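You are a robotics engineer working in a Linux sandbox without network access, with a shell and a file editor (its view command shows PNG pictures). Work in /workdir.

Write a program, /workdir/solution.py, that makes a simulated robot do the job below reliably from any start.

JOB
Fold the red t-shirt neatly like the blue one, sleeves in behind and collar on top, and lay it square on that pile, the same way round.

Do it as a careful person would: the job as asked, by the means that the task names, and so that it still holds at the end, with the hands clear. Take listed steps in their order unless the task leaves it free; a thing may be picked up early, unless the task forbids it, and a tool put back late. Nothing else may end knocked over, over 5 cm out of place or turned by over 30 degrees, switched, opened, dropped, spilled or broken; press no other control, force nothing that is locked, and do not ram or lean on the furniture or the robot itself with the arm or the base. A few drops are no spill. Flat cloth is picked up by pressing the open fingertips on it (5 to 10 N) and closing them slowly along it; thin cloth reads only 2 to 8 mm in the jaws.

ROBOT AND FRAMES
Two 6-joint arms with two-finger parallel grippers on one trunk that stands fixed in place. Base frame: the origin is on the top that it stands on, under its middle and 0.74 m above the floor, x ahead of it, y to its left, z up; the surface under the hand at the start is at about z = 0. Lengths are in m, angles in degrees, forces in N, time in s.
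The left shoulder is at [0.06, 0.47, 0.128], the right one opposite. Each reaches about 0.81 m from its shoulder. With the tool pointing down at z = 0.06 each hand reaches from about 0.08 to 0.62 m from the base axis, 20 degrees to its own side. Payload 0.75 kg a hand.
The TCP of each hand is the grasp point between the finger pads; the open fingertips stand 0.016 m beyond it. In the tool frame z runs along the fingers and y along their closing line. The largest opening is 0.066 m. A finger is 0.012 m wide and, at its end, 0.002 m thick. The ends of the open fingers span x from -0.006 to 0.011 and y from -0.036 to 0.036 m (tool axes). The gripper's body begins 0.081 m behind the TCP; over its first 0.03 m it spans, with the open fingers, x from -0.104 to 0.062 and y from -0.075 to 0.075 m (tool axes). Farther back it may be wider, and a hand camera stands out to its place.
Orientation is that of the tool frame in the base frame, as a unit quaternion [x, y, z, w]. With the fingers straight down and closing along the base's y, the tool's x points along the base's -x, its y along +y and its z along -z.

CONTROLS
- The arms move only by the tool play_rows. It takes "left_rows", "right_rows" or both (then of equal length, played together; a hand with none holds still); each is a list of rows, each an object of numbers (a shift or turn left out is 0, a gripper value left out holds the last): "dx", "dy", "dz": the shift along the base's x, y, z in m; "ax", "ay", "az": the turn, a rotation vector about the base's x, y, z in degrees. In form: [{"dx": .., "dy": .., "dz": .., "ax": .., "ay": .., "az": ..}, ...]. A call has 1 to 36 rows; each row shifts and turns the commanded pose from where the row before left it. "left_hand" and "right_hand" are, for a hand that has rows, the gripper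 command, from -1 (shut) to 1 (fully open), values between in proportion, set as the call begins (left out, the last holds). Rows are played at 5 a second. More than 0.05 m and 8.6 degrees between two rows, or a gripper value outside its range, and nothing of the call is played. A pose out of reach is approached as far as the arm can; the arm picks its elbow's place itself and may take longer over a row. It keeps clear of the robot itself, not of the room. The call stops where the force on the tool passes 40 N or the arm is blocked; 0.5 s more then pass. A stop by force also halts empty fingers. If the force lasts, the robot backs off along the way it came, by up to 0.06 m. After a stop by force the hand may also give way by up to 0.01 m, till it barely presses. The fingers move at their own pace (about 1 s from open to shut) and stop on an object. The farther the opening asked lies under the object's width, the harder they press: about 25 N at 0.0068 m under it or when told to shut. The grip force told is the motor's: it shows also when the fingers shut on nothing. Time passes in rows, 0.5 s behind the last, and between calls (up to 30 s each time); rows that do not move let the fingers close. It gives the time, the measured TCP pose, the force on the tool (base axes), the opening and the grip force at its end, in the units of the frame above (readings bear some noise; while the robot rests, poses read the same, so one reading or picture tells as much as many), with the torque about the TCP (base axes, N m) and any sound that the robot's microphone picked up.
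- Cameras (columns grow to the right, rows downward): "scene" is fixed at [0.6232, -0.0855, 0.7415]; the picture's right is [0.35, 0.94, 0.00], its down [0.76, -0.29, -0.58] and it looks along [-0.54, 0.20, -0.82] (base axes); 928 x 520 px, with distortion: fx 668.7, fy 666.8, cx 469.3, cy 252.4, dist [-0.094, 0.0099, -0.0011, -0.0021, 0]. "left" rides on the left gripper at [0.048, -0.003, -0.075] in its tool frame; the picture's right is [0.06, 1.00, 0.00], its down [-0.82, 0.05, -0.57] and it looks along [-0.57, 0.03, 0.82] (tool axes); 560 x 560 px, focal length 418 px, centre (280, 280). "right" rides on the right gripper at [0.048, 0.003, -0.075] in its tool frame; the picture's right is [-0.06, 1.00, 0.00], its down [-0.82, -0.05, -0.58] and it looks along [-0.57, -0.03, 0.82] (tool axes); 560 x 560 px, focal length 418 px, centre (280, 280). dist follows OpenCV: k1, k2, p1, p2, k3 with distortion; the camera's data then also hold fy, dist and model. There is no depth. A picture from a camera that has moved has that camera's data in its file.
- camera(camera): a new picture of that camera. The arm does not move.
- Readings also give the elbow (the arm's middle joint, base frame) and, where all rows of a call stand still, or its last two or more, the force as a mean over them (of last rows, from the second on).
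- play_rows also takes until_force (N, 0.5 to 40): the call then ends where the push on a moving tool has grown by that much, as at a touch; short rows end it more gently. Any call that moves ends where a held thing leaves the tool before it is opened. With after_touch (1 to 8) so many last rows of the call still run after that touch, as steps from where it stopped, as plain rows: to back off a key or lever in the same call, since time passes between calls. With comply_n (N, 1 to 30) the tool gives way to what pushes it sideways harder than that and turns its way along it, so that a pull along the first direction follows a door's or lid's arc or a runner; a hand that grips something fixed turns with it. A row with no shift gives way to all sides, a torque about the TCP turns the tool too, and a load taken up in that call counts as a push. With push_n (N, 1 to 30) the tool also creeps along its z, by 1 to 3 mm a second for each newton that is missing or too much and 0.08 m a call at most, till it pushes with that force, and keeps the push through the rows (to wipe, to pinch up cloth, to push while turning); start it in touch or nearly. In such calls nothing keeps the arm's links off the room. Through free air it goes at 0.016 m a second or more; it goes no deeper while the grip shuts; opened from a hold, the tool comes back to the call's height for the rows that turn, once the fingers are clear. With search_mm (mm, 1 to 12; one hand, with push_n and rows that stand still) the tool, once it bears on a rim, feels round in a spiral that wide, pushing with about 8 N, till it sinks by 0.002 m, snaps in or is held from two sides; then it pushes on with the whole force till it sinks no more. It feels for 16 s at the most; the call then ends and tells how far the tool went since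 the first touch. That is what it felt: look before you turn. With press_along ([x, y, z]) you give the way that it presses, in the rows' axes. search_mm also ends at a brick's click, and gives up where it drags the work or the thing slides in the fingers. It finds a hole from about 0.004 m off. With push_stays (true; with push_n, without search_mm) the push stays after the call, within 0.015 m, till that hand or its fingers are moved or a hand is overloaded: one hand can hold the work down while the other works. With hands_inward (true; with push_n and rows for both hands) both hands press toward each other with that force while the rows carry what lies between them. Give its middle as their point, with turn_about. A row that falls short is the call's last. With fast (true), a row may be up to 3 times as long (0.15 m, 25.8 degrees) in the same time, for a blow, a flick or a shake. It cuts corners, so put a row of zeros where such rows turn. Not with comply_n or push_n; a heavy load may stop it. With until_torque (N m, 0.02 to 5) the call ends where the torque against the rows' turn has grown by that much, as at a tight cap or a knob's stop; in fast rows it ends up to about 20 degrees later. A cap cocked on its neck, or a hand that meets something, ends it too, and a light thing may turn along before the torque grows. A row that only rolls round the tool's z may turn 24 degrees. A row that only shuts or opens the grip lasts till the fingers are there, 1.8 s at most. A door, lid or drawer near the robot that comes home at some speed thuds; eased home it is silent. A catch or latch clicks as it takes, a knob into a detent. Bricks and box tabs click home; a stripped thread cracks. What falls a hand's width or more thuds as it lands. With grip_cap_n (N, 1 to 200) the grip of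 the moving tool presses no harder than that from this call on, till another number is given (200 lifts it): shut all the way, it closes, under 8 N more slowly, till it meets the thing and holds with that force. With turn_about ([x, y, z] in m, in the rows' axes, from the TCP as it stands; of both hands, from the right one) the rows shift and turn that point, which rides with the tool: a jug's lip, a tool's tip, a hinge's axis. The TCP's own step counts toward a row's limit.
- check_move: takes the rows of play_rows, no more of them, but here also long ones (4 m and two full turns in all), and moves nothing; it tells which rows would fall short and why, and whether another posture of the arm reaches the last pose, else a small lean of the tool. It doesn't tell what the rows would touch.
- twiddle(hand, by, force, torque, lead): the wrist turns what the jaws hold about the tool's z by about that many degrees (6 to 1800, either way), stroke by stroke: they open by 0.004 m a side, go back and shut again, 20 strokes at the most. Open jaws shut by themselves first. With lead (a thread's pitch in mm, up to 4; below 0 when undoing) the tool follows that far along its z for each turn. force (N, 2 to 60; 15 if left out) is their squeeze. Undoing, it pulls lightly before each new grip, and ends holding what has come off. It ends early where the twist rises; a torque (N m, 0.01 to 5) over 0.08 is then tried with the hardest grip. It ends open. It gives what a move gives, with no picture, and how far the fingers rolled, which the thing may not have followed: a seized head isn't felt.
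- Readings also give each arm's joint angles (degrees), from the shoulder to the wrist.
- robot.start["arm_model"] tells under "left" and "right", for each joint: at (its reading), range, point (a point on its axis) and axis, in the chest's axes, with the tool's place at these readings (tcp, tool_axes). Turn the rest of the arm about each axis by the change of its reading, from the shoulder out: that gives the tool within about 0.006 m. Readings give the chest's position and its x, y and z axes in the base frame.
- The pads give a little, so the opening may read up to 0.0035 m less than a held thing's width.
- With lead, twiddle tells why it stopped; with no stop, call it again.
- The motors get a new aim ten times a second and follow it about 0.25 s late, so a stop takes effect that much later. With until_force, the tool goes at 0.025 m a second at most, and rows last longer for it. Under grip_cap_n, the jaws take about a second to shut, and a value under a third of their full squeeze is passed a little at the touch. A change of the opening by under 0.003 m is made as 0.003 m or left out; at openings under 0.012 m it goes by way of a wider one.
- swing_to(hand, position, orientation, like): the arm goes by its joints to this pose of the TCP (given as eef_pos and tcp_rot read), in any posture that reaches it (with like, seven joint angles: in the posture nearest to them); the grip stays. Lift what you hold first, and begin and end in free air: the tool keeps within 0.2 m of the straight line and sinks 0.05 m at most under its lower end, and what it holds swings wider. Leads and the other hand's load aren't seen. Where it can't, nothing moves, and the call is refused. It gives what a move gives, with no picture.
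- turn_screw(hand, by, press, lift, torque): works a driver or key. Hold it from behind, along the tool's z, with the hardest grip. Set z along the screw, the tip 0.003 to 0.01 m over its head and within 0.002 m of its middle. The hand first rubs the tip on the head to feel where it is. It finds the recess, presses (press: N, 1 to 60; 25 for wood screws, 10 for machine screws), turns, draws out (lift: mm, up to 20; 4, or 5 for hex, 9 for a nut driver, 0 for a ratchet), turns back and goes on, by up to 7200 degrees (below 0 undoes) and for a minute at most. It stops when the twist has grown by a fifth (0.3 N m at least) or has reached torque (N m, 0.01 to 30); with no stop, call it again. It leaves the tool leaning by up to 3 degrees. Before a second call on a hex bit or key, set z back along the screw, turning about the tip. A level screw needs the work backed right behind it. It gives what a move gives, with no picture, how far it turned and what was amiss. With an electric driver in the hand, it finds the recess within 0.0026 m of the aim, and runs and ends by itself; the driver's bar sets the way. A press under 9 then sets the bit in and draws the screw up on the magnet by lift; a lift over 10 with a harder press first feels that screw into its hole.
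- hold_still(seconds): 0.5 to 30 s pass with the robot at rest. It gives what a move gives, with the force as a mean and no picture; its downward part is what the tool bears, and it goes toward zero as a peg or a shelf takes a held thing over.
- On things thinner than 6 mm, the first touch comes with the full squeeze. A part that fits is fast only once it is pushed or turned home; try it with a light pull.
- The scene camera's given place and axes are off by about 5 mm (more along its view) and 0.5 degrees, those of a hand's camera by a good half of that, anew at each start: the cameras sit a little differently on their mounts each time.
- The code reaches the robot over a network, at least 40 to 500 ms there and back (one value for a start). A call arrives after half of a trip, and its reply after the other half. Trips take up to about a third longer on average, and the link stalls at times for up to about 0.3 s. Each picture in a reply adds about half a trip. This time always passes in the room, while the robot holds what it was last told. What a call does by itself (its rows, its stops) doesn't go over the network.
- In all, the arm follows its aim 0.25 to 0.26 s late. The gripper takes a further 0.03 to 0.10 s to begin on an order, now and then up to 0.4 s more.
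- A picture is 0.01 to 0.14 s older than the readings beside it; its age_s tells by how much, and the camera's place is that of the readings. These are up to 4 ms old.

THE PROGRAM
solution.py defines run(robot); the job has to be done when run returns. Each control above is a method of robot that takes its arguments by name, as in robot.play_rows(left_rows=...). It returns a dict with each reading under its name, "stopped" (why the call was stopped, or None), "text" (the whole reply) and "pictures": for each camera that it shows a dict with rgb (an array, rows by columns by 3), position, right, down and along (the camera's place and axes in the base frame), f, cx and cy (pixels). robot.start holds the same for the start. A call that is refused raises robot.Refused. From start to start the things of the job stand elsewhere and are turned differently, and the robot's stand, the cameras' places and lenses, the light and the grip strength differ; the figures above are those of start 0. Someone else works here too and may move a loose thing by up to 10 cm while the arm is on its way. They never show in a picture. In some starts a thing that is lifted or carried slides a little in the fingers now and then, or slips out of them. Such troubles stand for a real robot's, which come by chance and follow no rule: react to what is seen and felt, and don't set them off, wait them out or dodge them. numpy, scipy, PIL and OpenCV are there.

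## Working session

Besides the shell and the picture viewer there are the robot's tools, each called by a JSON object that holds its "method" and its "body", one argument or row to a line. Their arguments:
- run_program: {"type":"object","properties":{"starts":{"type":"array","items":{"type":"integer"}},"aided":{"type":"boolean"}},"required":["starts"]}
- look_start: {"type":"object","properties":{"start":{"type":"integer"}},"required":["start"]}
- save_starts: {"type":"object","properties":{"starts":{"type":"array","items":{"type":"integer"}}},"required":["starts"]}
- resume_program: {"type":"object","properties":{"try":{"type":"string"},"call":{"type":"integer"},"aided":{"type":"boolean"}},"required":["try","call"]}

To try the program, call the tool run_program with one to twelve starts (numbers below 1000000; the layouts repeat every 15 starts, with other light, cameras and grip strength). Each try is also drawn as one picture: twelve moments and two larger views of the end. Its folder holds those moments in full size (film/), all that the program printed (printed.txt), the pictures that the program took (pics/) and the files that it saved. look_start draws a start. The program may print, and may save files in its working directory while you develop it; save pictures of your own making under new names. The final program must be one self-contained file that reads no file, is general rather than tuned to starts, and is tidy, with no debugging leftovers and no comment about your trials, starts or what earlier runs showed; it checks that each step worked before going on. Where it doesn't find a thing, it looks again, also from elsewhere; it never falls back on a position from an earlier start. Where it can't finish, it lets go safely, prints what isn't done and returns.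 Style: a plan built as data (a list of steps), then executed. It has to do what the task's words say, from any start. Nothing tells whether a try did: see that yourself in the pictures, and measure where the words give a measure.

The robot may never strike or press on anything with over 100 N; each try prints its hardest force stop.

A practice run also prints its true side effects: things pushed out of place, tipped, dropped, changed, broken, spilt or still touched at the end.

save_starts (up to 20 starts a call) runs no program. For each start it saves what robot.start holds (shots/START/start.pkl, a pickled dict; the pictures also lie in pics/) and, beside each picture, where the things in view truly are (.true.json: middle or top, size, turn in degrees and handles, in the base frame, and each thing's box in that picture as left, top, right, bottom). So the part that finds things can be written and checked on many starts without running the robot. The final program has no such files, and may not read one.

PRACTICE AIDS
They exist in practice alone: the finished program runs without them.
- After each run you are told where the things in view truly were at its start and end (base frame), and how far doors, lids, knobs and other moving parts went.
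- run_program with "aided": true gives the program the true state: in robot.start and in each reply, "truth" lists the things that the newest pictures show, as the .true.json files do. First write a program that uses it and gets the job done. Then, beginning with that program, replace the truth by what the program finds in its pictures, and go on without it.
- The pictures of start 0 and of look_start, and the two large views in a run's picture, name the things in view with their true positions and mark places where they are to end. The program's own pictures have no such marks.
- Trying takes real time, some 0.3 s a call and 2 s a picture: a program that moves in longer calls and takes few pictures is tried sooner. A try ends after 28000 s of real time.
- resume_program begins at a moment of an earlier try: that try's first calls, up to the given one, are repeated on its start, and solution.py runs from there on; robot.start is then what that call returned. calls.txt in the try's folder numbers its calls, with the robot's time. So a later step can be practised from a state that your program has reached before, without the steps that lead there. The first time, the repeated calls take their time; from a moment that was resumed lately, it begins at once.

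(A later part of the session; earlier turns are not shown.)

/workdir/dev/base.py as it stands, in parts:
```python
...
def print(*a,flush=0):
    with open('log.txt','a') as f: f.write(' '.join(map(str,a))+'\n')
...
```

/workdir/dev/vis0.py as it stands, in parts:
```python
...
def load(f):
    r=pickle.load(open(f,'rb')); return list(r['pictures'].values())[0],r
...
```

```bash
cd /workdir; cat src/e_job.py; cat dev/hook.py dev/exp.py dev/build.py
```

```text
# ---------------------------------------------------------------- the job

SLEEVE_SPAN = 0.45      # the most that two hands stretch the shirt
INSET = 0.018           # from an edge of the cloth to a pinch
FOLD_ALLOWANCE = 0.014  # a fold's edge comes to lie outside its pinches; this is for both sides
COLLAR_SHOWS = 0.52     # seam score from which a front neckline counts as seen


def expect(condition, complaint):
    if not condition:
        raise Trouble(complaint)


def station(middle, z, spin=0.0, tilt=(0, 0), span=None, inward=10):
    """Where two hands hold the line between their pinches."""
    return dict(middle=np.array(middle, float), z=z, spin=spin, tilt=np.array(tilt, float), span=span, inward=inward)


def line_poses(spots, grasps, at):
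    line = spots["left"] - spots["right"]
    along, span = turned(unit(line), at["spin"]), at["span"] or np.linalg.norm(line)
    return {hand: np.r_[at["middle"] + SIDE[hand] * along * span / 2, at["z"], grasps[hand][3] + at["spin"],
                        at["tilt"] - SIDE[hand] * along * at["inward"]] for hand in HANDS}


def choose_grasps(spots, stations, inward):
    """Pinches across the line between two spots that leave the wrists the most room on the way."""
    along = unit(spots["left"] - spots["right"])
    options = []
    for yaws in itertools.product(*(yaws_for(hand, spots[hand], heading(along) + 90) for hand in HANDS)):
        for lean in range(inward, 40, 6):
            grasps = {hand: pinch_pose(hand, spots[hand], yaw, -SIDE[hand] * lean * (along @ way(yaw)))
                      for hand, yaw in zip(HANDS, yaws)}
            if gap_between(grasps) > 0.015:
                route = [grasps] + [line_poses(spots, grasps, at) for at in stations]
                rolls = np.abs([[posture(hand, poses[hand])[3] for hand in HANDS] for poses in route]).max(0)
                options.append((rolls.sum() + 20 * np.maximum(rolls - 155, 0).sum() + 3 * lean, grasps))
                break
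    expect(options, "there is no room for both hands")
    return min(options, key=lambda option: option[0])[1]


class Job:
    """What is known about the table, and the steps that work on the shirt."""

    def __init__(self, robot):
        self.arms = Arms(robot)
        self.grain, self.cover = np.zeros((2, *TABLE.shape), np.float32)
        self.shirt = self.pile = None
        self.bench = np.array([0.34, 0.0])  # the middle of the free part of the table
        self.up = X                         # from the hem to the collar
        self.folded_side = -X               # from the shirt's middle to the first side fold

    # ------------------------------------------------------------ looking

    def chart(self):
        return self.grain / np.maximum(self.cover, 1) if self.cover.any() else None

    def views_of(self, target, hands=HANDS, scene=False):
        poses = {hand: view_pose(hand, target, len(hands) == 2) for hand in hands}
        self.arms.play([self.arms.raised(hands, 0.15), poses], step=0.07, turn=16, opening=WIDE_OPEN, fast=True)
        views = [self.arms.view(camera) for camera in (*hands, *["scene"] * scene)]
        for view, ties in zip(views, register(views, self.chart())):
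            if ties >= 20:
                grain = view.grain() * (self.cover < 4)
                self.grain += grain
                self.cover += grain != 0
        return views[:len(hands)]

    def look(self, target, scene=False):
        """Finds the shirt; aims anew until all of it has been seen."""
        elsewhere = [self.bench, self.bench - 0.25 * Y, self.bench + 0.25 * Y]
        views = []
        for nudge in (0, 0.08, -0.08, 0, 0):
            views += self.views_of(np.clip(target, (0.2, -0.3), (0.5, 0.3)), scene=scene)
            self.shirt = Shape(views, "red", 0.005)
            if self.shirt.whole:
                return self.shirt
            if self.shirt.found:
                target = self.shirt.box(X)[0] + nudge * X
            elif elsewhere:
                target, views = elsewhere.pop(0), []
        expect(self.shirt.found, "the red shirt is not to be seen")
        return self.shirt

    def look_at_pile(self, guess):
        hand = "left" if guess[1] > 0 else "right"
        for elsewhere in ((0.4, 0.3), (0.4, 0.6), (0.4, 0.1), (0.4, 0.45)):
            views = self.views_of(guess, [hand])
            blue = Shape(views, "blue", PILE_HEIGHT - 0.01)
            if blue.whole and blue.area > 0.02:
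                break
            guess = blue.middle if blue.found else np.array(elsewhere) * (1, SIDE[hand])
        else:
            raise Trouble("the blue shirt is not to be seen")
        middle, along, _, _ = blue.box(X)
        up = max((turned(along, angle) for angle in (0, 90, 180, 270)), key=lambda up: blue.collar(up, middle)[1])
        self.pile = Pile(*blue.box(up))
        return views

    def survey(self):
        first = [self.arms.view(camera, picture) for camera, picture in self.arms.robot.start["pictures"].items()]
        red = max((Shape([view], "red", 0.02) for view in first), key=lambda shape: shape.area)
        views = self.look(red.middle if red.found else self.bench, scene=True).views
        blue = max((Shape([view], "blue", PILE_HEIGHT) for view in views), key=lambda shape: shape.area)
        views = views + self.look_at_pile(blue.middle if blue.found else np.array([0.4, -0.4]))
        bare = np.any([np.any(view.from_above(("wood", "red")), axis=0) for view in views], axis=0)
        things = TABLE.xy[morph(~bare, cv2.MORPH_OPEN, 4) & (abs(TABLE.xy[..., 0] - 0.36) < 0.17)][:, 1]
        y = self.shirt.middle[1]
        self.room = things[things < y - 0.1].max(initial=-0.6), things[things > y + 0.1].min(initial=0.6)
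        self.bench = np.array([0.34, np.clip(0, self.room[0] + 0.25, self.room[1] - 0.27)])

    # ------------------------------------------------------------ two-handed carrying

    def take(self, grasps, opening, push=6):
        self.arms.hover(grasps, opening)
        for hand in grasps:
            self.arms.view(hand)
        self.arms.pinch(grasps, push)
        expect(all(map(self.arms.holds, grasps)), "a pinch caught no cloth")

    def carry(self, spots, legs, ahead, opening=0.036, inward=0, release=0.02, push=6, step=0.04):
        """Pinches two spots, takes them along the legs' stations and lets go."""
        grasps = choose_grasps(spots, [at for leg in legs for at in leg], inward)
        self.take(grasps, opening, push)
        for leg in legs:
            route = [kept_apart(line_poses(spots, grasps, at)) for at in leg]
            self.arms.play(route, step=step, pause=2 if leg[-1]["z"] > 0.2 else 0)
            expect(all(map(self.arms.holds, HANDS)), "the cloth slipped out")
        self.arms.let_go(HANDS, ahead, release)

    # ------------------------------------------------------------ steps

    def spread(self):
        """Takes the two tips that lie farthest apart, stretches the shirt and draws it out on the table."""
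        shirt, y = self.shirt, self.bench[1]
        lines = shirt.outline[:, None] - shirt.outline
        ends = np.unravel_index(np.argmax(np.linalg.norm(lines, axis=2) + 0.15 * lines[..., 1]), lines.shape[:2])
        spots = {hand: shirt.inside_tip(shirt.outline[end], 0.014) for hand, end in zip(HANDS, ends)}
        spin = 90 - heading(lines[ends])
        lift = [station(sum(spots.values()) / 2, 0.12, inward=24), station((0.45, y), 0.33, spin, span=0.3, inward=30),
                station((0.5, y), 0.32, spin, span=SLEEVE_SPAN, inward=30)]
        lay = [station((x, y), z, spin, span=SLEEVE_SPAN - 0.005, inward=30) for x, z in ((0.48, 0.28), (0.28, 0.08), (0.21, 0.03))]
        self.carry(spots, [lift, lay], 0 * X, opening=0.045, inward=24, release=0.04)
        self.up = -X
        self.look(self.bench)

    def hem(self):
        """The middle of the hem, the way up the shirt from there, and the body's width."""
        shirt = self.shirt
        middle, down, uneven = shirt.edge(shirt.middle, -self.up, 0.09)
        sides = [shirt.edge(middle - down * 0.08, turned(down, angle), 0.05) for angle in (90, -90)]
        across = unit(sides[0][1] - sides[1][1])
        width = (sides[0][0] - sides[1][0]) @ across
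        note("hem", middle, down, uneven, width, [side[1:] for side in sides])
        expect(max(uneven, sides[0][2], sides[1][2]) < 0.02 and 0.24 < width < 0.32, "the hem does not lie straight")
        along = turned(down, 90)
        return middle + along * (((sides[0][0] + sides[1][0]) / 2 - middle) @ across), -down, width

    def lay_flat(self):
        """Hangs the shirt from its hem corners and lays it out with the collar ahead."""
        middle, up, width = self.hem()
        y, across = self.bench[1], turned(up, 90) * np.sign(up[0])
        spots = {hand: self.shirt.rim_from(middle + up * 0.015, SIDE[hand] * across) - SIDE[hand] * across * 0.014
                 for hand in HANDS}
        spin, span = 90 - heading(across), np.linalg.norm(spots["left"] - spots["right"]) - 0.004
        lift = [station(middle + up * 0.03, 0.08), station((0.36, y), 0.27, span=span),
                station((0.45, y), 0.4, spin, span=span), station((0.54, y), 0.4, spin, span=span)]
        lay = [station((x, y), z, spin, tilt * X, span) for x, z, tilt in ((0.51, 0.36, 0), (0.21, 0.07, 20), (0.15, 0.022, 30))]
        self.carry(spots, [lift, lay], -X, inward=12)
        self.up = X
        self.look(self.bench)

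    def fold_line(self, inside, up):
        """The two spots to pinch on the lengthwise line through a point."""
        return self.shirt.rim_from(inside, -up) + up * (INSET + 0.004), self.shirt.rim_from(inside, up) - up * INSET

    def fold_first_side(self):
        """Hangs the shirt from one fold line, turns it crosswise and lays it with that side underneath."""
        middle, up, _ = self.hem()
        collar, clarity = self.shirt.collar(up, middle)
        note("collar", collar, clarity)
        expect(clarity > COLLAR_SHOWS, "the front of the collar does not show")
        up = unit(collar - middle)
        side = turned(up, 90 if self.bench[1] <= 0.02 else -90)
        low, high = self.fold_line((middle + collar) / 2 + side * (self.pile.width - FOLD_ALLOWANCE) / 2, up)
        spots = dict(zip(HANDS if high[1] > 0 else HANDS[::-1], (high, low)))
        spin = wrap(90 - heading(spots["left"] - spots["right"]))
        ahead = X * np.sign(turned(side, spin)[0])
        start, centre = (low + high) / 2, self.bench * (1, 0.7)
        end = centre + ahead * 0.13
        lift = [station(start - side * 0.02, 0.08), station((start + centre * X) / 2, 0.3),
                station(centre * (1, 0.5), 0.38, spin * 0.3), station(centre, 0.38, spin * 0.65),
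                station(centre - ahead * 0.1, 0.38, spin), station(end - ahead * 0.33, 0.37, spin)]
        lay = [station(end - ahead * 0.31, 0.33, spin), station(end - ahead * 0.06, 0.07, spin, -15 * ahead),
               station(end, 0.022, spin, -15 * ahead)]
        self.carry(spots, [lift, lay], ahead)
        self.up, self.folded_side = turned(up, spin), ahead
        self.look(end - ahead * 0.13)

    def fold_second_side(self):
        """Swings the other fold line up over the first fold and back, so that its side slides underneath."""
        shirt = self.shirt
        edge, outward, uneven = shirt.edge(shirt.box(X)[0], self.folded_side, 0.12)
        up, ahead = turned(outward, 90) * np.sign(turned(outward, 90) @ self.up), -outward
        collar, clarity = shirt.collar(up, edge + ahead * self.pile.width / 2)
        note("side1", edge, outward, uneven, (collar - edge) @ ahead, clarity)
        radius = self.pile.width - FOLD_ALLOWANCE / 2 - VAR.get("narrow", 0.004)
        ends = sorted(self.fold_line(edge + ahead * radius, up), key=lambda spot: -spot[1])
        hinge = sum(ends) / 2 - ahead * radius
        drag, tilt = VAR.get("drag", 0.03), VAR.get("tilt", 30)

        def swung(angle, slack, shift=0.0, tilt=0):
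            out, z = way(angle) * (radius - slack)
            return station(hinge + ahead * (out + shift), 0.02 + z, tilt=-ahead * tilt)

        lift = [swung(20, 0.016), swung(40, 0.018), swung(60, 0.016), swung(85, 0.005)]
        lay = [swung(60, 0.01, 0, tilt / 2), swung(40, 0.01, 0, tilt), swung(20, 0.012, drag * 0.2, tilt), swung(1, 0.014, drag, 15)]
        self.carry(dict(zip(HANDS, ends)), [lift, lay], ahead, inward=9, step=0.032)
        self.up = up
        self.look(hinge + ahead * radius / 2)
# ---- development hook
import pickle, time, traceback, collections
Pile = collections.namedtuple("Pile", "middle up length width")
PILE_HEIGHT = 0.041
VAR = {}
TAG = ['start']; T0 = time.time()
np.set_printoptions(precision=3, suppress=True, linewidth=200, legacy='1.25')
def _f(a):
    if isinstance(a, (float, np.floating)): return '%.3f' % a
    if isinstance(a, (list, tuple)): return '(' + ' '.join(map(_f, a)) + ')'
    return str(a)
def note(*a):
    with open('log.txt', 'a') as f: f.write('[%d] %s ' % (time.time() - T0, TAG[0]) + ' '.join(map(_f, a)) + '\n')
class Spy:
    def __init__(s, r):
        s.r = r; s.start = r.start; s.Refused = r.Refused; s.last = r.start; s.n = 0; s.truth = {}; s.keep(r.start)
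    def keep(s, r):
        for t in r.get('truth') or []: s.truth[t['name']] = t
    def play_rows(s, **k):
        s.n += 1; before = s.last; r = s.last = s.r.play_rows(**k)
        o = []
        for h in HANDS:
            if h + '_rows' in k:
                g = np.array(before[h + '_eef_pos']) + np.sum([[x['dx'], x['dy'], x['dz']] for x in k[h + '_rows']], 0)
                p = as_pose(h, np.array(r[h + '_eef_pos']), Rotation.from_quat(r[h + '_tcp_rot']))
                o += [h[0], p[:3], p[3:].round().astype(int), 'e', ((p[:3] - g) * 1000).round().astype(int), 'F', np.round(r[h + '_force']).astype(int), 'w%.1f' % (1000 * r[h + '_width'])]
        note('#%d t%.0f' % (s.n, r['t']), *o, r['stopped'] or '', *[l for l in r['text'].split('\n') if 'reach' in l or 'sound' in l])
        return r
    def camera(s, camera):
        s.n += 1; r = s.r.camera(camera=camera); s.keep(r)
        near = camera != 'scene' and s.last[camera + '_eef_pos'][2] < .3
        pickle.dump(dict(r, last={k: v for k, v in s.last.items() if k != 'pictures'}), open(f'shot_{s.n:03d}_{camera}_{"near" * bool(near)}{TAG[0]}.pkl', 'wb'))
        if camera != 'left' and not near: note('#%d truth' % s.n, {k: v for k, v in s.truth.get('red merino t-shirt', {}).items() if k not in ('name', 'box', 'centre')})
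        return r
def dev_run(job, names):
    for name in names:
        TAG[0] = name.replace('_', '')
        try: getattr(job, name)()
        except Exception as e:
            note('FAIL', traceback.format_exc()); print('FAIL', name, repr(e)[:100]); TAG[0] = 'fail'; job.arms.view('scene'); return False
    return True
def strip(self):
    middle, up, length, width = self.shirt.box(self.up)
    collar, clarity = self.shirt.collar(up, middle)
    note('strip', middle, up, length, width, 'collar off', (collar - middle) @ turned(up, 90), clarity)
    c = middle + up * (length / 2 - VAR.get('F', .198)); v = turned(up, 90); v = v * np.sign(v[0])
    return c, up, self.shirt.rim_from(c, v) - v * .017, self.shirt.rim_from(c, -v) + v * .017
def cross_hang(self):
    c, up, far, near = strip(self); spin = wrap(-heading(up)); y = self.bench[1] * .6
    spots = dict(zip(HANDS if spin > 0 else HANDS[::-1], (far, near)))
    lift = [station(c, .23), station((.38, y / 2), .235, spin / 2), station((.5, y), .23, spin)]
    lay = [station((.48, y), .195, spin), station((.35, y), .075, spin, 20 * X), station((.29, y), .03, spin, 20 * X)]
    self.carry(spots, [lift, lay], -X, opening=.045, push=8, step=.035, release=.025); self.up = X
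    self.look(np.array([.38, y]))
def cross_roll(self):
    c, up, far, near = strip(self); h = VAR['h']; d = -up
    spots = dict(zip(HANDS if d[1] > 0 else HANDS[::-1], (far, near)))
    back = .19 - np.sqrt(.19 ** 2 - h * h); T = .37 - h - back * .5
    lift = [station(c - d * back * .2, .02 + h / 2), station(c - d * back * .5, .02 + h)]
    lay = [station(c + d * (T - .13), .02 + h, tilt=-10 * d), station(c + d * (T - .05), .075, tilt=-20 * d), station(c + d * T, .03, tilt=-20 * d)]
    self.carry(spots, [lift, lay], d, opening=.045, push=8, step=.03, release=.025)
    self.look(c + d * (T - .09))
Job.cross_hang = cross_hang; Job.cross_roll = cross_roll
def which(robot):
    return {375: 0, 413: 4, 402: 6, 321: 10, 369: 13, 296: 12, 381: 14}.get(0)
def run(robot):
    spy = Spy(robot); job = Job(spy)
    key = tuple(np.round(robot.start['left_eef_pos'], 4)); s = KEYS.get(key)
    VAR.update(TABLE_OF_VARS.get(s, {})); note('start', s, VAR)
    dev_run(job, ['survey']); note(job.pile, job.room, job.bench)
    dev_run(job, ['spread', 'lay_flat', 'fold_first_side', 'fold_second_side', 'cross_roll' if 'h' in VAR else 'cross_hang'])
TABLE_OF_VARS = {0: dict(h=.08, drag=.01), 12: dict(h=.12, drag=.03), 4: dict(h=.12, drag=.01), 10: dict(h=.08, drag=.03),
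                 6: dict(drag=.01), 3: dict(drag=.03), 9: dict(drag=.01), 11: dict(drag=.03)}
import glob,sys,pickle,numpy as np
parts=[open(f).read() for f in sorted(glob.glob('/workdir/src/*.py'))]
if len(sys.argv)>1:
    K={tuple(float(x) for x in np.round(pickle.load(open(f,'rb'))['left_eef_pos'],4)):int(f.split('/')[-2]) for f in glob.glob('/workdir/shots/*/start.pkl')}
    parts+=[open('/workdir/dev/hook.py').read(),'KEYS='+repr(K)+'\n']+[open('/workdir/dev/'+f).read() for f in sys.argv[1:]]
s='\n\n'.join(parts); compile(s,'s','exec'); open('/workdir/solution.py','w').write(s)
```

```bash
cd /workdir; ls runs/006_start6 runs/006_start6/film; cat runs/006_start6/log.txt | cut -c1-220 | tail -50; cat dev/top.py dev/fake.py
```

```text
runs/006_start6:
calls.txt
film
film.png
log.txt
pics
printed.txt
shot_002_left_survey.pkl
shot_003_right_survey.pkl
shot_004_scene_survey.pkl
shot_006_right_survey.pkl
shot_009_left_nearspread.pkl
shot_010_right_nearspread.pkl
shot_019_left_spread.pkl
shot_020_right_spread.pkl
shot_023_left_nearlayflat.pkl
shot_024_right_nearlayflat.pkl
shot_033_left_layflat.pkl
shot_034_right_layflat.pkl
shot_037_left_nearfoldfirstside.pkl
shot_038_right_nearfoldfirstside.pkl
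shot_047_left_foldfirstside.pkl
shot_048_right_foldfirstside.pkl
shot_051_left_nearfoldsecondside.pkl
shot_052_right_nearfoldsecondside.pkl
shot_061_left_foldsecondside.pkl
shot_062_right_foldsecondside.pkl
shot_065_left_nearcrosshang.pkl
shot_066_right_nearcrosshang.pkl
shot_075_left_crosshang.pkl
shot_076_right_crosshang.pkl
solution.py

runs/006_start6/film:
00_0s.png
01_12s.png
02_18s.png
03_31s.png
04_46s.png
05_63s.png
06_72s.png
07_84s.png
08_103s.png
09_121s.png
10_131s.png
11_146s.png
[122] spread #20 truth {'corners': [[0.192, 0.275, 0.01], [0.214, -0.179, 0.013], [0.471, -0.075, 0.002], [0.457, 0.212, 0.002]], 'top_z': 0.025, 'own_corners': [[0.457, 0.212, 0.002], [0.471, -0.075, 0.002], [0.219, -0.
[123] layflat hem [0.471 0.059] [0.999 0.044] 0.003 0.290 (([-0.004  1.   ] 0.004) ([ 0.044 -0.999] 0.004))
[129] layflat #21 t36 l [0.445 0.2   0.176] [-88  -2 -10] e [-6  1  0] F [-6  2 -2] w35.9 r [ 0.462 -0.067  0.174] [92  0 13] e [ 1 -5 -2] F [-7 -7 -3] w35.9 
[131] layflat #22 t38 l [0.454 0.198 0.082] [-88   1 -12] e [3 0 6] F [1 0 2] w35.9 r [ 0.463 -0.063  0.084] [92  0 12] e [ 1 -1  8] F [1 1 2] w35.9 
[137] layflat #25 t39 l [0.45  0.198 0.024] [-87   1 -12] e [-1  0  0] F [0 0 2] w35.9 r [ 0.461 -0.062  0.024] [93  0 12] e [-1  0  0] F [0 1 1] w35.9 
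[147] layflat #26 t40 l [0.451 0.198 0.018] [-87   1 -12] e [ 1 -1 -5] F [-1  0  7] w36.3 r [ 0.462 -0.061  0.019] [93  0 13] e [ 1  1 -5] F [1 0 7] w36.3 
[158] layflat #27 t41 l [0.451 0.197 0.018] [-87   1 -13] e [ 0 -1  0] F [ 0 -1  7] w3.1 r [ 0.458 -0.059  0.019] [93 -1 13] e [-4  2 -1] F [-2 -3  6] w2.7 
[204] layflat #28 t46 l [0.54  0.176 0.388] [-90  33 -30] e [  0  -1 -12] F [-7  3 -5] w2.7 r [ 0.543 -0.073  0.388] [90 40 43] e [  3   4 -12] F [1 1 2] w2.7 
[239] layflat #29 t50 l [0.151 0.18  0.033] [-90  31 -11] e [ 1  3 11] F [ 1 -1  2] w2.7 r [ 0.149 -0.081  0.034] [90 31 11] e [-1 -4 12] F [1 1 2] w2.7 
[249] layflat #30 t51 l [0.151 0.18  0.032] [-90  32 -11] e [ 0  1 -1] F [0 0 2] w19.9 r [ 0.15  -0.082  0.034] [90 31 11] e [ 1 -1 -1] F [0 1 2] w19.5 
[259] layflat #31 t52 l [0.102 0.184 0.104] [-90  32 -10] e [ 1  4 -8] F [ 1  0 -2] w19.9 r [ 0.102 -0.086  0.101] [90 32  9] e [  2  -4 -12] F [ 0  0 -2] w19.5 
[268] layflat #32 t56 l [0.281 0.131 0.481] [ 88   4 -54] e [-1 -6  1] F [-4  2 -6] w65.9 r [ 0.247 -0.112  0.484] [-85   5  61] e [-2  6  4] F [-2 -3 -5] w65.9 
[270] layflat #34 truth {'corners': [[0.114, -0.087, 0.003], [0.41, -0.187, 0.015], [0.441, 0.243, 0.002], [0.139, 0.188, 0.012]], 'top_z': 0.026, 'own_corners': [[0.144, 0.192, 0.019], [0.12, -0.087, 0.011], [0.402, -0.
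[271] foldfirstside hem [0.126 0.038] [-0.998  0.067] 0.003 0.292 (([-0.086 -0.996] 0.002) ([0.067 0.998] 0.004))
[271] foldfirstside collar [0.452 0.023] 0.794
[278] foldfirstside #35 t63 l [ 0.147 -0.023  0.175] [-5 -1  1] e [ 1  5 -1] F [ 0  8 -2] w35.9 r [ 0.466 -0.063  0.175] [174  13   5] e [-1 -6 -1] F [-7 -8 -4] w35.9 
[281] foldfirstside #36 t64 l [ 0.145 -0.029  0.079] [-6  0  0] e [ 0 -2  3] F [ 0 -2  2] w35.9 r [ 0.464 -0.055  0.079] [176   6   0] e [-3  2  3] F [-3 -4  2] w35.9 
[286] foldfirstside #39 t65 l [ 0.145 -0.027  0.025] [-6  0  0] e [0 1 1] F [0 0 1] w35.9 r [ 0.464 -0.054  0.027] [176   6   0] e [-3  4  3] F [0 2 2] w35.9 
[297] foldfirstside #40 t67 l [ 0.145 -0.027  0.02 ] [-6  0  0] e [ 0  0 -6] F [0 2 6] w36.3 r [ 0.465 -0.053  0.02 ] [176   6   0] e [ 1  1 -7] F [0 2 4] w36.3 
[356] foldfirstside #41 t72 l [ 0.145 -0.028  0.02 ] [-6  0 -1] e [0 0 0] F [0 1 7] w6.6 r [ 0.465 -0.054  0.019] [175   6   0] e [ 1 -1 -1] F [0 1 5] w3.5 
[424] foldfirstside #42 t79 l [0.54  0.194 0.359] [-90  27 -26] e [  0  -5 -11] F [1 0 1] w3.5 r [ 0.541 -0.128  0.365] [89 33 33] e [ 1  1 -5] F [-1  1  0] w3.5 
[468] foldfirstside #43 t82 l [0.209 0.204 0.035] [-90  16 -10] e [-1  5 13] F [ 1 -1  2] w3.5 r [ 0.212 -0.133  0.031] [90 16 11] e [ 2 -4  9] F [1 0 3] w3.5 
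[476] foldfirstside #44 t83 l [0.209 0.204 0.034] [-90  16 -10] e [ 0  1 -1] F [ 0 -1  0] w20.3 r [ 0.212 -0.135  0.029] [90 16 10] e [ 0 -2 -2] F [-1  0  1] w19.5 
[482] foldfirstside #45 t84 l [0.159 0.208 0.105] [-90  16  -9] e [-1  4 -8] F [ 0  0 -3] w20.3 r [ 0.162 -0.139  0.099] [90 16  9] e [ -1  -4 -10] F [ 0  0 -3] w19.5 
[487] foldfirstside #46 t88 l [0.278 0.126 0.48 ] [ 86   3 -55] e [ 1 -8  0] F [-2  3 -4] w65.9 r [ 0.251 -0.111  0.485] [-84   4  59] e [-3  9  5] F [-3 -2 -6] w65.9 
[489] foldfirstside #48 truth {'corners': [[0.209, 0.233, 0.012], [0.195, -0.146, 0.011], [0.49, -0.071, 0.008], [0.419, 0.221, 0.012]], 'top_z': 0.02, 'own_corners': [[0.419, 0.221, 0.012], [0.269, 0.222, 0.001], [0.334
[490] foldsecondside side1 [0.2   0.039] [-1.     0.017] 0.004 0.069 0.749
[496] foldsecondside #49 t94 l [0.363 0.21  0.183] [-90  -1  -7] e [-1  4  7] F [0 1 3] w35.9 r [ 0.358 -0.125  0.176] [88 -2  7] e [ 0 -8  0] F [-4 -5 -2] w35.9 
[498] foldsecondside #50 t95 l [0.361 0.206 0.076] [-92   0  -9] e [-2 -1  0] F [0 0 2] w35.9 r [ 0.361 -0.116  0.081] [89  1  9] e [3 2 5] F [0 1 2] w35.9 
[503] foldsecondside #53 t97 l [0.362 0.206 0.024] [-91   0  -9] e [-1 -1  0] F [-1 -1  2] w35.9 r [ 0.357 -0.116  0.024] [90  0  9] e [-1  1  0] F [0 1 2] w35.9 
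[511] foldsecondside #54 t98 l [0.364 0.204 0.019] [-91   0  -9] e [ 2 -2 -5] F [0 1 8] w35.9 r [ 0.357 -0.115  0.019] [89  0 10] e [ 1  2 -4] F [ 0 -1 10] w36.3 
[561] foldsecondside #55 t104 l [0.366 0.203 0.019] [-91   1 -10] e [ 1 -1  0] F [ 0  0 10] w6.6 r [ 0.356 -0.114  0.019] [90  0 10] e [-2  1 -1] F [ 1 -1  8] w4.3 
[581] foldsecondside #56 t106 l [0.216 0.211 0.167] [-91  -1  -9] e [ 0  2 -8] F [ 3 -3  0] w3.1 r [ 0.213 -0.114  0.164] [89  0  9] e [  2   0 -11] F [3 5 1] w4.3 
[603] foldsecondside #57 t108 l [0.355 0.208 0.021] [-90 -16 -10] e [-4  2 -1] F [ 2 -2  3] w3.1 r [ 0.352 -0.119  0.022] [ 89 -16  10] e [-2 -3  0] F [4 4 0] w4.3 
[615] foldsecondside #58 t109 l [0.356 0.209 0.021] [-90 -16 -10] e [ 1  0 -1] F [ 1 -2  1] w19.9 r [ 0.352 -0.118  0.022] [ 89 -15  10] e [0 1 0] F [3 2 1] w20.3 
[627] foldsecondside #59 t111 l [0.401 0.205 0.091] [-91 -17 -10] e [ -5  -3 -10] F [ 0  0 -3] w20.3 r [ 0.397 -0.118  0.097] [ 89 -16  10] e [-6  1 -5] F [-2 -1 -1] w20.3 
[633] foldsecondside #60 t114 l [0.257 0.112 0.483] [ 87  -1 -52] e [12 -4  3] F [ 1  0 -1] w65.9 r [ 0.228 -0.095  0.48 ] [-86   1  59] e [11  7  0] F [ 1 -1 -3] w65.9 
[635] foldsecondside #62 truth {'corners': [[0.201, -0.145, 0.009], [0.36, -0.133, 0.002], [0.378, 0.217, 0.008], [0.206, 0.225, 0.008]], 'top_z': 0.028, 'own_corners': [[0.358, 0.222, 0.002], [0.269, 0.223, 0.002], [0.3
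[636] crosshang strip [0.287 0.039] [-0.025 -1.   ] 0.394 0.178 collar off -0.008 0.739
[643] crosshang #63 t121 l [0.355 0.045 0.183] [-181  -15   -8] e [-4  7  7] F [-6  8 -3] w44.9 r [0.207 0.034 0.182] [-1 29 -1] e [-5 -7  6] F [ 0 -9 -3] w44.9 
[645] crosshang #64 t122 l [0.357 0.039 0.076] [-182  -21    0] e [-2  1  0] F [-5  6 -1] w44.9 r [0.209 0.044 0.082] [-1 30  0] e [-3  3  6] F [0 1 2] w44.9 
[652] crosshang #67 t124 l [0.36  0.035 0.028] [-182  -20    0] e [ 1 -2  4] F [1 0 1] w44.9 r [0.21  0.043 0.027] [-1 30 -1] e [-3  1  3] F [-1  1  5] w45.2 
[665] crosshang #68 t125 l [0.359 0.035 0.02 ] [-182  -21    0] e [-1 -1 -8] F [ 2 -1  7] w44.9 r [0.21  0.044 0.026] [-1 31  0] e [ 1  1 -1] F [-1  0  9] w45.2 
[722] crosshang #69 t130 l [0.359 0.033 0.019] [-182  -21    0] e [ 0 -2 -1] F [-2  2  4] w5.9 r [0.213 0.044 0.026] [-1 31  0] e [3 0 0] F [-1  2 10] w6.6 
[793] crosshang #70 t136 l [0.499 0.093 0.21 ] [-91   9 -23] e [ -1  -5 -20] F [ 7 -5  2] w3.5 r [ 0.499 -0.04   0.213] [89 15 30] e [ -1  -2 -17] F [-6 -5 -2] w5.5 
[817] crosshang #71 t139 l [0.29  0.105 0.043] [-89  21 -28] e [ 0  7 14] F [ 3 -4  0] w3.5 r [ 0.295 -0.041  0.036] [90 21 28] e [ 5 -2  6] F [ 2  3 -1] w3.9 
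[835] crosshang #72 t141 l [0.289 0.106 0.043] [-90  21 -28] e [-1  0 -1] F [ 0 -1  1] w25.4 r [ 0.294 -0.042  0.035] [91 21 28] e [ 0 -1 -1] F [2 4 0] w25.0 
[843] crosshang #73 t142 l [0.24  0.108 0.117] [-89  21 -27] e [ 1  3 -6] F [ 0  0 -3] w25.4 r [ 0.243 -0.045  0.106] [90 21 27] e [-1 -3 -9] F [ 0  0 -3] w25.0 
[848] crosshang #74 t146 l [0.297 0.14  0.487] [ 85   4 -56] e [ 1 -7  7] F [-4  1 -5] w65.5 r [ 0.274 -0.124  0.489] [-83   5  60] e [-2  9  9] F [-2 -1 -6] w65.9 
[850] crosshang #76 truth {'corners': [[0.288, 0.112, 0.029], [0.286, -0.04, 0.023], [0.462, -0.067, 0.008], [0.454, 0.143, 0.021]], 'top_z': 0.038, 'own_corners': [[0.455, 0.134, 0.012], [0.439, -0.034, 0.004], [0.429, 
# top.py cols size half  RUN:start:tag ...   (tag: registered top view; =pattern: raw picture; ~pattern raw crop round shirt)
from lib import *
cols,size,half=int(sys.argv[1]),int(sys.argv[2]),float(sys.argv[3])
ims=[];lab=[]
for it in sys.argv[4:]:
  run,ss,tags=it.split(':')
  for s in ss.split(','):
   D=(glob.glob(f'/workdir/runs/{int(run):03d}_start{s}')+glob.glob(f'/workdir/runs/{int(run):03d}_*'))[0]
   for tag in tags.split(','):
    if tag[0] in '=~':
        for f in sorted(glob.glob(f'{D}/shot_*{tag[1:]}*.pkl')):
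            v=loadview(f); im=v.rgb; T=v.truth.get('red merino t-shirt')
            if tag[0]=='~':
                n,l,st,ce=cv2.connectedComponentsWithStats(v.red.astype(np.uint8))
                if n>1:
                    k=1+st[1:,4].argmax(); h=min(260,max(st[k,2:4])//2+30); c=np.clip(st[k,:2]+st[k,2:4]//2,h,np.array(im.shape[1::-1])-h); im=im[c[1]-h:c[1]+h,c[0]-h:c[0]+h]
            if v.axes[1][2]>.3: im=im[::-1,::-1]
            ims.append(cv2.resize(im,(size,size),interpolation=cv2.INTER_AREA if len(im)>size else cv2.INTER_CUBIC)[::-1,::-1]); lab.append(f'{run} {s} {v.name}')
        continue
    fs=[f for f in sorted(glob.glob(f'{D}/shot_*_{tag}.pkl')) if 'scene' not in f][-2:] if not tag.isdigit() else [f for f in sorted(glob.glob(f'{D}/shot_*.pkl')) if int(f.split('shot_')[1][:3]) in (int(tag)-1,int(tag)) and 'scene' not in f]
    if not fs: ims.append(np.zeros((size,size,3))); lab.append(f'{run} {s} {tag} none'); continue
    w=[loadview(f) for f in fs]; register(w); z=.05 if 'end' in tag or 'pile' in tag else .008
    S=Shape(w,'red',z); c=S.box(X)[0]; g=Grid(c-half,c+half,2*half/size)
    A=[v.from_above(('rgb','clear'),g,z) for v in w]
    if z>.02: im=A[-1][0]
    else: im=sum(a*m[...,None] for a,m in A)/np.maximum(1,sum(m*1. for a,m in A))[...,None]
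    im=np.ascontiguousarray(im); T=w[-1].truth.get('red merino t-shirt')
    if T:
        for q in T['own_corners']+[T['neck']]: dot(im,g,q)
    for x in np.arange(0,.7,.05):
        for y in np.arange(-.8,.5,.05): dot(im,g,(x,y),(255,255,255),0)
    ims.append(im); lab.append(f'{run} {s} {tag} %.3f x %.3f'%S.box(X)[2:]+(' z%.3f'%T['top_z'] if T else ''))
show(ims,cols,lab)
# dry run: ideal arm, pictures replayed from an earlier try (checks for crashes, reach, clearance)
import sys,glob,pickle,os,numpy as np
os.makedirs('/tmp/fake',exist_ok=True); os.chdir('/tmp/fake'); os.system('rm -f *')
exec(open('/workdir/solution.py').read())
class Fake:
    Refused=KeyboardInterrupt
    def __init__(s,start,pics):
        s.start=pickle.load(open(f'/workdir/shots/{start}/start.pkl','rb')); s.r={k:v for k,v in s.start.items() if k!='pictures'}; s.r['text']=''; s.pics=pics
    def play_rows(s,**k):
        r=s.r=dict(s.r); n=len(k.get('left_rows') or k['right_rows']); worst=[1,0,0,0]
        for i in range(n):
            for h in HANDS:
                if h+'_rows' in k:
                    x=k[h+'_rows'][i]; d=np.array([x[a] for a in ('dx','dy','dz')]); a=np.array([x[a] for a in ('ax','ay','az')]); m=3 if k.get('fast') else 1
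                    assert np.linalg.norm(d)<=.05*m and np.linalg.norm(a)<=8.6*m
                    r[h+'_eef_pos']=r[h+'_eef_pos']+d; r[h+'_tcp_rot']=(Rotation.from_rotvec(a,degrees=True)*Rotation.from_quat(r[h+'_tcp_rot'])).as_quat()
                    if h+'_hand' in k: r[h+'_width']=max(.003,(k[h+'_hand']+1)*.033)
            P={h:as_pose(h,np.array(r[h+'_eef_pos']),Rotation.from_quat(r[h+'_tcp_rot'])) for h in HANDS}; worst[0]=min(worst[0],gap_between(P))
            for h in HANDS:
                w,_,p,ro=posture(h,P[h]); worst[1:]=np.maximum(worst[1:],[np.linalg.norm(w),p,abs(ro)])
        if worst[0]<.012 or worst[1]>.597 or worst[2]>123 or worst[3]>170: print('  !!',TAG[0],np.array(worst),P)
        return r
    def camera(s,camera): return s.pics(s,camera)
st=sys.argv[1]
def pics(s,c):
    if c=='scene': return {'pictures':{c:s.start['pictures'][c]}}
    tag={'survey':'heap','spread':'spread','layflat':'relay','foldfirstside':'side1'}.get(TAG[0],'side2')
    if tag=='heap' and c=='right' and s.r['right_eef_pos'][2]<.46: r=pickle.load(open(glob.glob(f'/workdir/runs/005_start{st}/shot_*left_relay.pkl')[0],'rb')); p=r['pictures']['left']; p['tcp']=r['last']['left_eef_pos']; return {'pictures':{c:p}}
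    r=pickle.load(open(glob.glob(f'/workdir/runs/005_start{st}/shot_*{c}_{tag}.pkl')[0],'rb')); r['pictures'][c]['tcp']=r['last'][c+'_eef_pos']; return r
_V=View.__init__
View.__init__=lambda s,p,tcp=None,opening=.066:_V(s,p,p.get('tcp',tcp),opening)
run(Fake(st,pics))
```

```bash
cd /workdir/dev; python3 top.py 3 480 0.24 6:6:foldsecondside,crosshang,~_crosshang 6:12:foldsecondside 6:6:=006_right
```

```text
(no output)
```

View /workdir/pics/m.png

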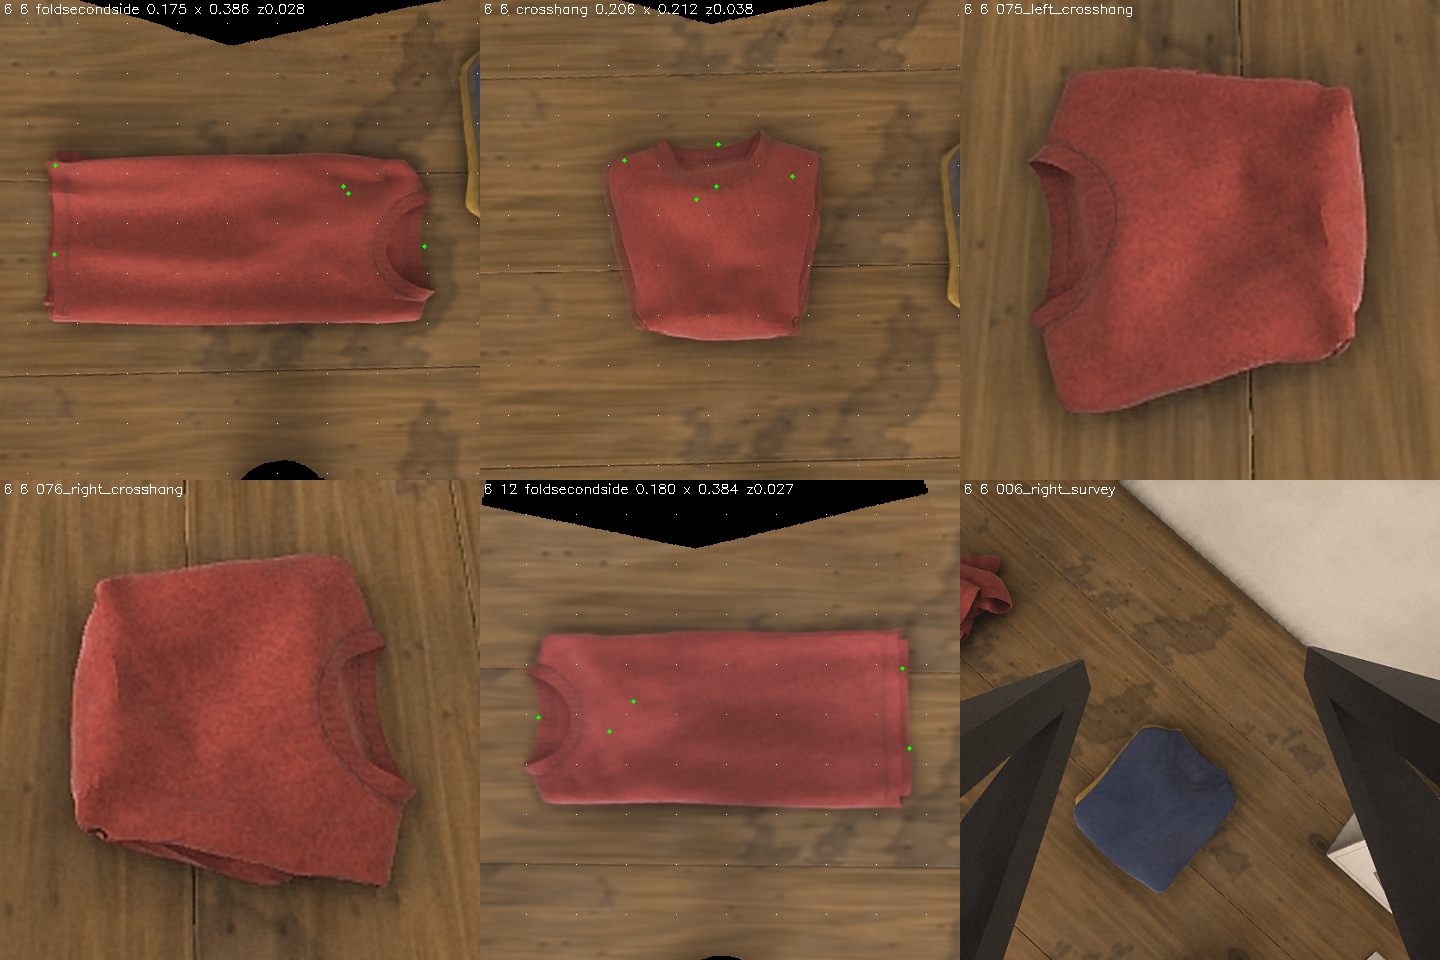

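View /workdir/runs/006_start6/film.png

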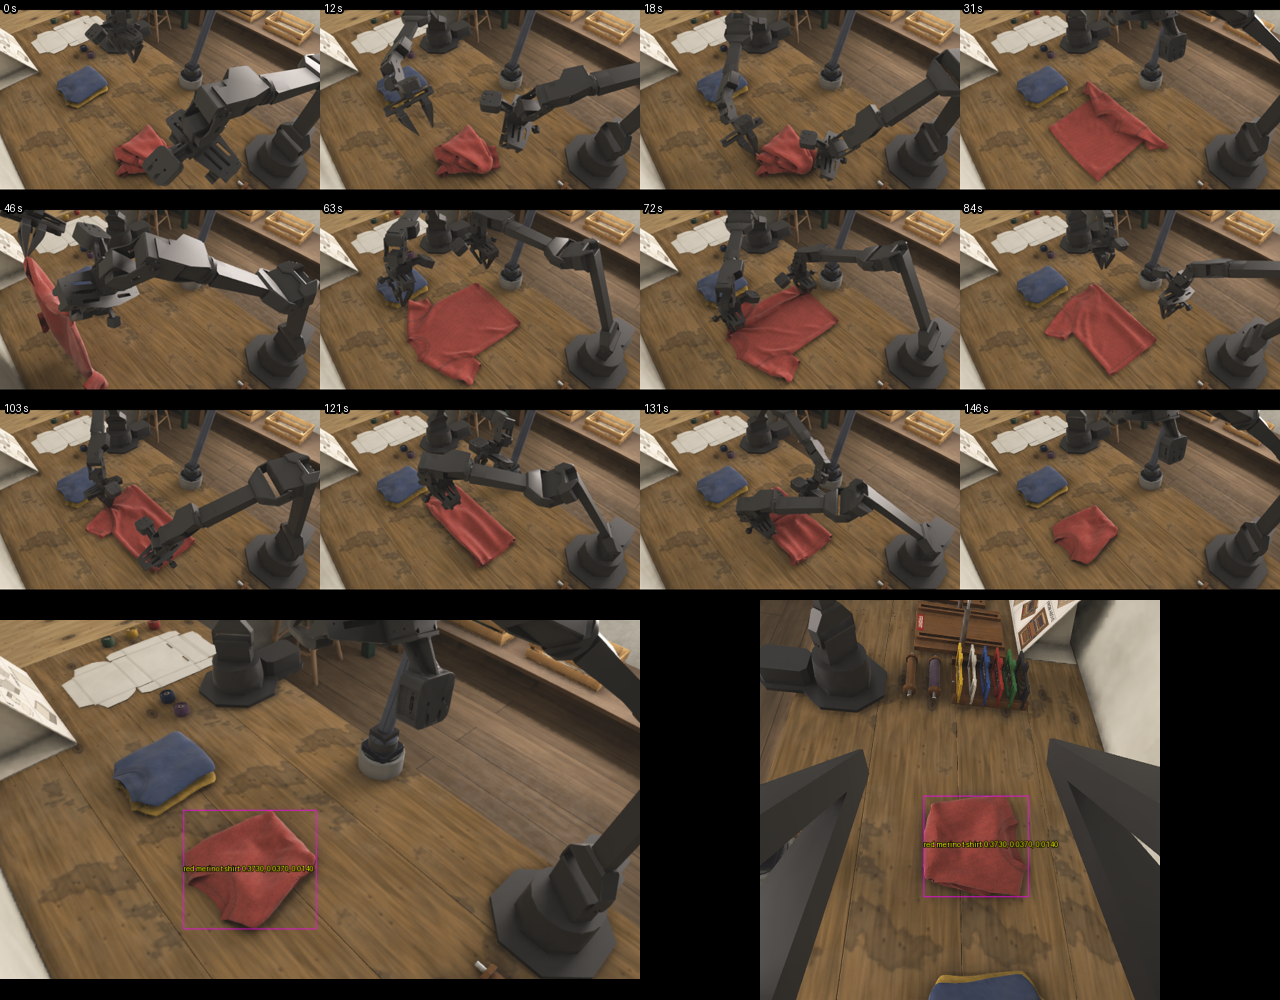

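```bash
cd /workdir; grep -v truth runs/006_start10/log.txt | cut -c1-200 | head -14; echo; for s in 0 12 3 11; do grep -v truth runs/006_start$s/log.txt | grep -B1 -E "0\.0[0-3][0-9 ]*\] .* w[2-9]\.[0-9] r" | grep -E "w(3[4-9]|4[0-9])\." | cut -c1-200; done; python3 -c "
import pickle;r=pickle.load(open('runs/006_start6/shot_076_right_crosshang.pkl','rb'));print(r.keys());print(r['truth'])"; cat dev/lib.py
```

```text
[0] start start 10 {'h': 0.08, 'drag': 0.03}
[2] survey #1 t3 l [0.293 0.139 0.481] [ 84   7 -60] e [ 3 -4  1] F [ 3 -3  4] w65.9 r [ 0.302 -0.143  0.469] [-85   6  59] e [  8   2 -11] F [ 2  0 -2] w65.9 
[11] survey #5 t8 r [ 0.448 -0.404  0.453] [-154   40    6] e [-7  3 13] F [2 0 3] w65.9 
[13] survey ([ 0.382 -0.434] [0.999 0.044] 0.190 0.171) (-0.354 0.284) [0.34 0.  ]
[19] spread #7 t14 l [0.342 0.079 0.182] [-53  13 -18] e [-4  7  6] F [0 0 1] w45.1 r [ 0.469 -0.108  0.169] [124 -12  20] e [  0 -10  -7] F [-7 -5 -2] w45.1 
[21] spread #8 t16 l [0.347 0.073 0.078] [-54  14 -19] e [2 1 2] F [ 0 -1  2] w45.1 r [ 0.469 -0.099  0.081] [127 -13  20] e [0 0 5] F [0 1 1] w45.1 
[27] spread #11 t18 l [0.346 0.072 0.022] [-55  14 -20] e [ 0 -1 -2] F [2 0 2] w45.1 r [ 0.468 -0.099  0.024] [126 -14  20] e [-1  0  0] F [1 0 2] w45.1 
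[33] spread #12 t19 l [0.346 0.072 0.022] [-55  14 -20] e [0 0 0] F [-2  3  9] w45.1 r [ 0.468 -0.098  0.016] [126 -14  20] e [ 0  0 -8] F [ 0 -1  4] w44.8 
[76] spread #13 t24 l [0.342 0.069 0.022] [-55  14 -20] e [-3 -3  0] F [0 0 6] w2.9 r [ 0.469 -0.097  0.016] [126 -14  20] e [1 1 0] F [ 0 -2  4] w1.9 
[114] spread #14 t28 l [0.495 0.225 0.316] [-87   0 -30] e [ 3  0 -4] F [-8  3 -4] w2.9 r [ 0.504 -0.219  0.312] [92  1 31] e [-3  6 -8] F [-4 -1 -3] w1.6 
[142] spread #15 t31 l [0.203 0.224 0.037] [-89  -3 -23] e [0 2 7] F [1 0 2] w2.9 r [ 0.22  -0.224  0.038] [92 -2 27] e [ 2 -2  8] F [ 3  2 -2] w1.6 
[156] spread #16 t33 l [0.198 0.229 0.032] [-89  -4 -20] e [-5  5 -5] F [-2  3  0] w39.7 r [ 0.217 -0.227  0.036] [92 -3 26] e [-3 -2 -2] F [ 1  0 -2] w39.4 
[161] spread #17 t34 l [0.2   0.227 0.107] [-89  -5 -19] e [ 1 -2 -5] F [ 1  1 -3] w39.7 r [ 0.214 -0.228  0.115] [92 -4 25] e [-3 -1 -2] F [ 0  0 -2] w39.4 
[165] spread #18 t38 l [0.271 0.12  0.478] [ 85   3 -58] e [ 6 -6 -2] F [-4  2 -4] w65.9 r [ 0.267 -0.122  0.479] [-84   3  58] e [ 2  4 -1] F [-3 -1 -4] w65.6 

[46] spread #14 t27 l [0.364 0.121 0.019] [-78   5 -24] e [ 1 -2 -6] F [ 0 -1  6] w44.9 r [ 0.408 -0.084  0.024] [102  -5  24] e [0 0 0] F [-2 -2  7] w45.5 
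[223] layflat #28 t56 l [0.432 0.142 0.019] [-89   1 -13] e [ 1 -3 -3] F [0 1 8] w36.0 r [ 0.439 -0.122  0.022] [92  0 13] e [1 0 0] F [0 0 9] w36.0 
[372] foldfirstside #42 t84 l [0.463 0.09  0.018] [-178    0    0] e [ 0  0 -8] F [ 1 -1  7] w36.0 r [0.145 0.078 0.02 ] [3 0 0] e [ 0  1 -5] F [1 3 9] w35.4 
[534] foldsecondside #56 t115 l [0.342 0.18  0.019] [-87   1  -9] e [ 1 -1 -4] F [-1  1 14] w36.2 r [ 0.361 -0.15   0.021] [93  0 10] e [ 2  2 -2] F [ 0  0 12] w35.7 
[689] crossroll #70 t144 l [0.206 0.004 0.018] [-176    6    0] e [ 0  0 -7] F [-1  3  8] w44.7 r [0.347 0.02  0.022] [5 1 1] e [ 1  1 -5] F [0 1 8] w44.7 
[34] spread #12 t18 l [0.281 0.136 0.017] [-63  11 -22] e [ 0 -1 -8] F [0 0 5] w45.0 r [ 0.373 -0.048  0.018] [117 -11  22] e [ 1  2 -6] F [1 1 7] w44.8 
[220] layflat #26 t48 l [0.418 0.128 0.019] [-85   1 -13] e [ 0 -1 -6] F [ 0 -1  6] w36.2 r [ 0.44  -0.129  0.019] [96 -1 12] e [ 0  1 -7] F [1 1 5] w36.2 
[372] foldfirstside #40 t75 l [0.461 0.058 0.018] [-181    3   -1] e [ 0  0 -8] F [-1  1  3] w36.0 r [0.141 0.06  0.021] [0 0 1] e [ 0  0 -8] F [-1  1  2] w36.0 
[562] foldsecondside #54 t107 l [0.36  0.162 0.019] [-90   0  -9] e [ 1 -1 -6] F [0 0 9] w35.8 r [ 0.361 -0.155  0.019] [90  0  9] e [ 1  1 -6] F [0 0 7] w35.6 
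[718] crossroll #68 t135 l [ 0.225 -0.001  0.018] [-179    6    0] e [ 1  0 -8] F [-1  1  5] w45.2 r [0.373 0.008 0.021] [1 1 1] e [ 0  1 -3] F [ 2  2 12] w44.8 
[30] spread #12 t19 l [ 0.316 -0.131  0.022] [-62  12 -22] e [ 1 -2 -4] F [ 1 -1  5] w45.0 r [ 0.419 -0.319  0.015] [-62 -11  21] e [  0   0 -10] F [1 0 2] w45.0 
[196] layflat #26 t51 l [0.457 0.025 0.019] [-90   0 -12] e [ 0 -1 -5] F [ 2 -1  8] w35.9 r [ 0.459 -0.242  0.019] [90  0 12] e [ 0  0 -7] F [1 0 6] w36.1 
[37] spread #12 t18 l [0.331 0.334 0.018] [112   9 -23] e [ 1 -1 -6] F [0 0 7] w45.1 r [0.405 0.132 0.028] [91 -1 45] e [0 1 0] F [-2 -5  6] w45.1 
[223] layflat #26 t46 l [0.448 0.274 0.021] [-91   1 -13] e [ 1 -1 -3] F [-2  0 11] w36.1 r [0.441 0.009 0.024] [89  1 15] e [ 1  2 -1] F [2 2 9] w35.8 
dict_keys(['stopped', 'text', 'taken', 'truth', 'pictures', 'last'])
[{'name': 'red merino t-shirt', 'centre': [0.373, 0.037, 0.014], 'corners': [[0.288, 0.112, 0.029], [0.286, -0.04, 0.023], [0.462, -0.067, 0.008], [0.454, 0.143, 0.021]], 'top_z': 0.038, 'own_corners': [[0.455, 0.134, 0.012], [0.439, -0.034, 0.004], [0.429, 0.042, 0.004], [0.416, 0.062, 0.009]], 'lies_open': 0.32, 'neck': [0.471, 0.04, 0.002]}]
import glob,pickle,sys,time,json
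for _f in sorted(glob.glob('/workdir/src/*.py')): exec(compile(open(_f).read(),_f,'exec'))
np.set_printoptions(precision=3,suppress=True,linewidth=170)
def loadview(f):
    r=pickle.load(open(f,'rb')); c,p=list(r['pictures'].items())[0]
    v=View(p) if c=='scene' else View(p,r['last'][c+'_eef_pos'],r['last'][c+'_width'])
    v.truth={t['name']:t for t in r.get('truth') or []}; v.name=f.split('shot_')[1][:-4]; v.last=r['last']; v.cam=c
    return v
def startviews(s):
    S=pickle.load(open(f'/workdir/shots/{s}/start.pkl','rb'))
    return {c:View(p) if c=='scene' else View(p,S[c+'_eef_pos'],S[c+'_width']) for c,p in S['pictures'].items()}
def show(ims,cols,labels=None,flip=True,scale=1):
    o=[]
    for k,i in enumerate(ims):
        i=np.clip(i,0,255).astype(np.uint8)
        if i.ndim==2: i=np.dstack([i]*3)
        i=np.ascontiguousarray(i[::-1,::-1] if flip else i)
        if scale!=1: i=cv2.resize(i,None,fx=scale,fy=scale,interpolation=cv2.INTER_AREA if scale<1 else cv2.INTER_CUBIC)
        if labels: cv2.putText(i,labels[k],(3,13),0,.45,(255,255,255),1)
        o.append(i)
    while len(o)%cols: o.append(o[0]*0)
    cv2.imwrite('/workdir/pics/m.png',np.vstack([np.hstack(o[i:i+cols]) for i in range(0,len(o),cols)])[...,::-1])
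def dot(im,g,xy,col=(0,255,0),r=2):
    p=(np.array(xy)[:2]-g.low)/g.cell; cv2.circle(im,(int(round(p[1])),int(round(p[0]))),r,col,-1)
```

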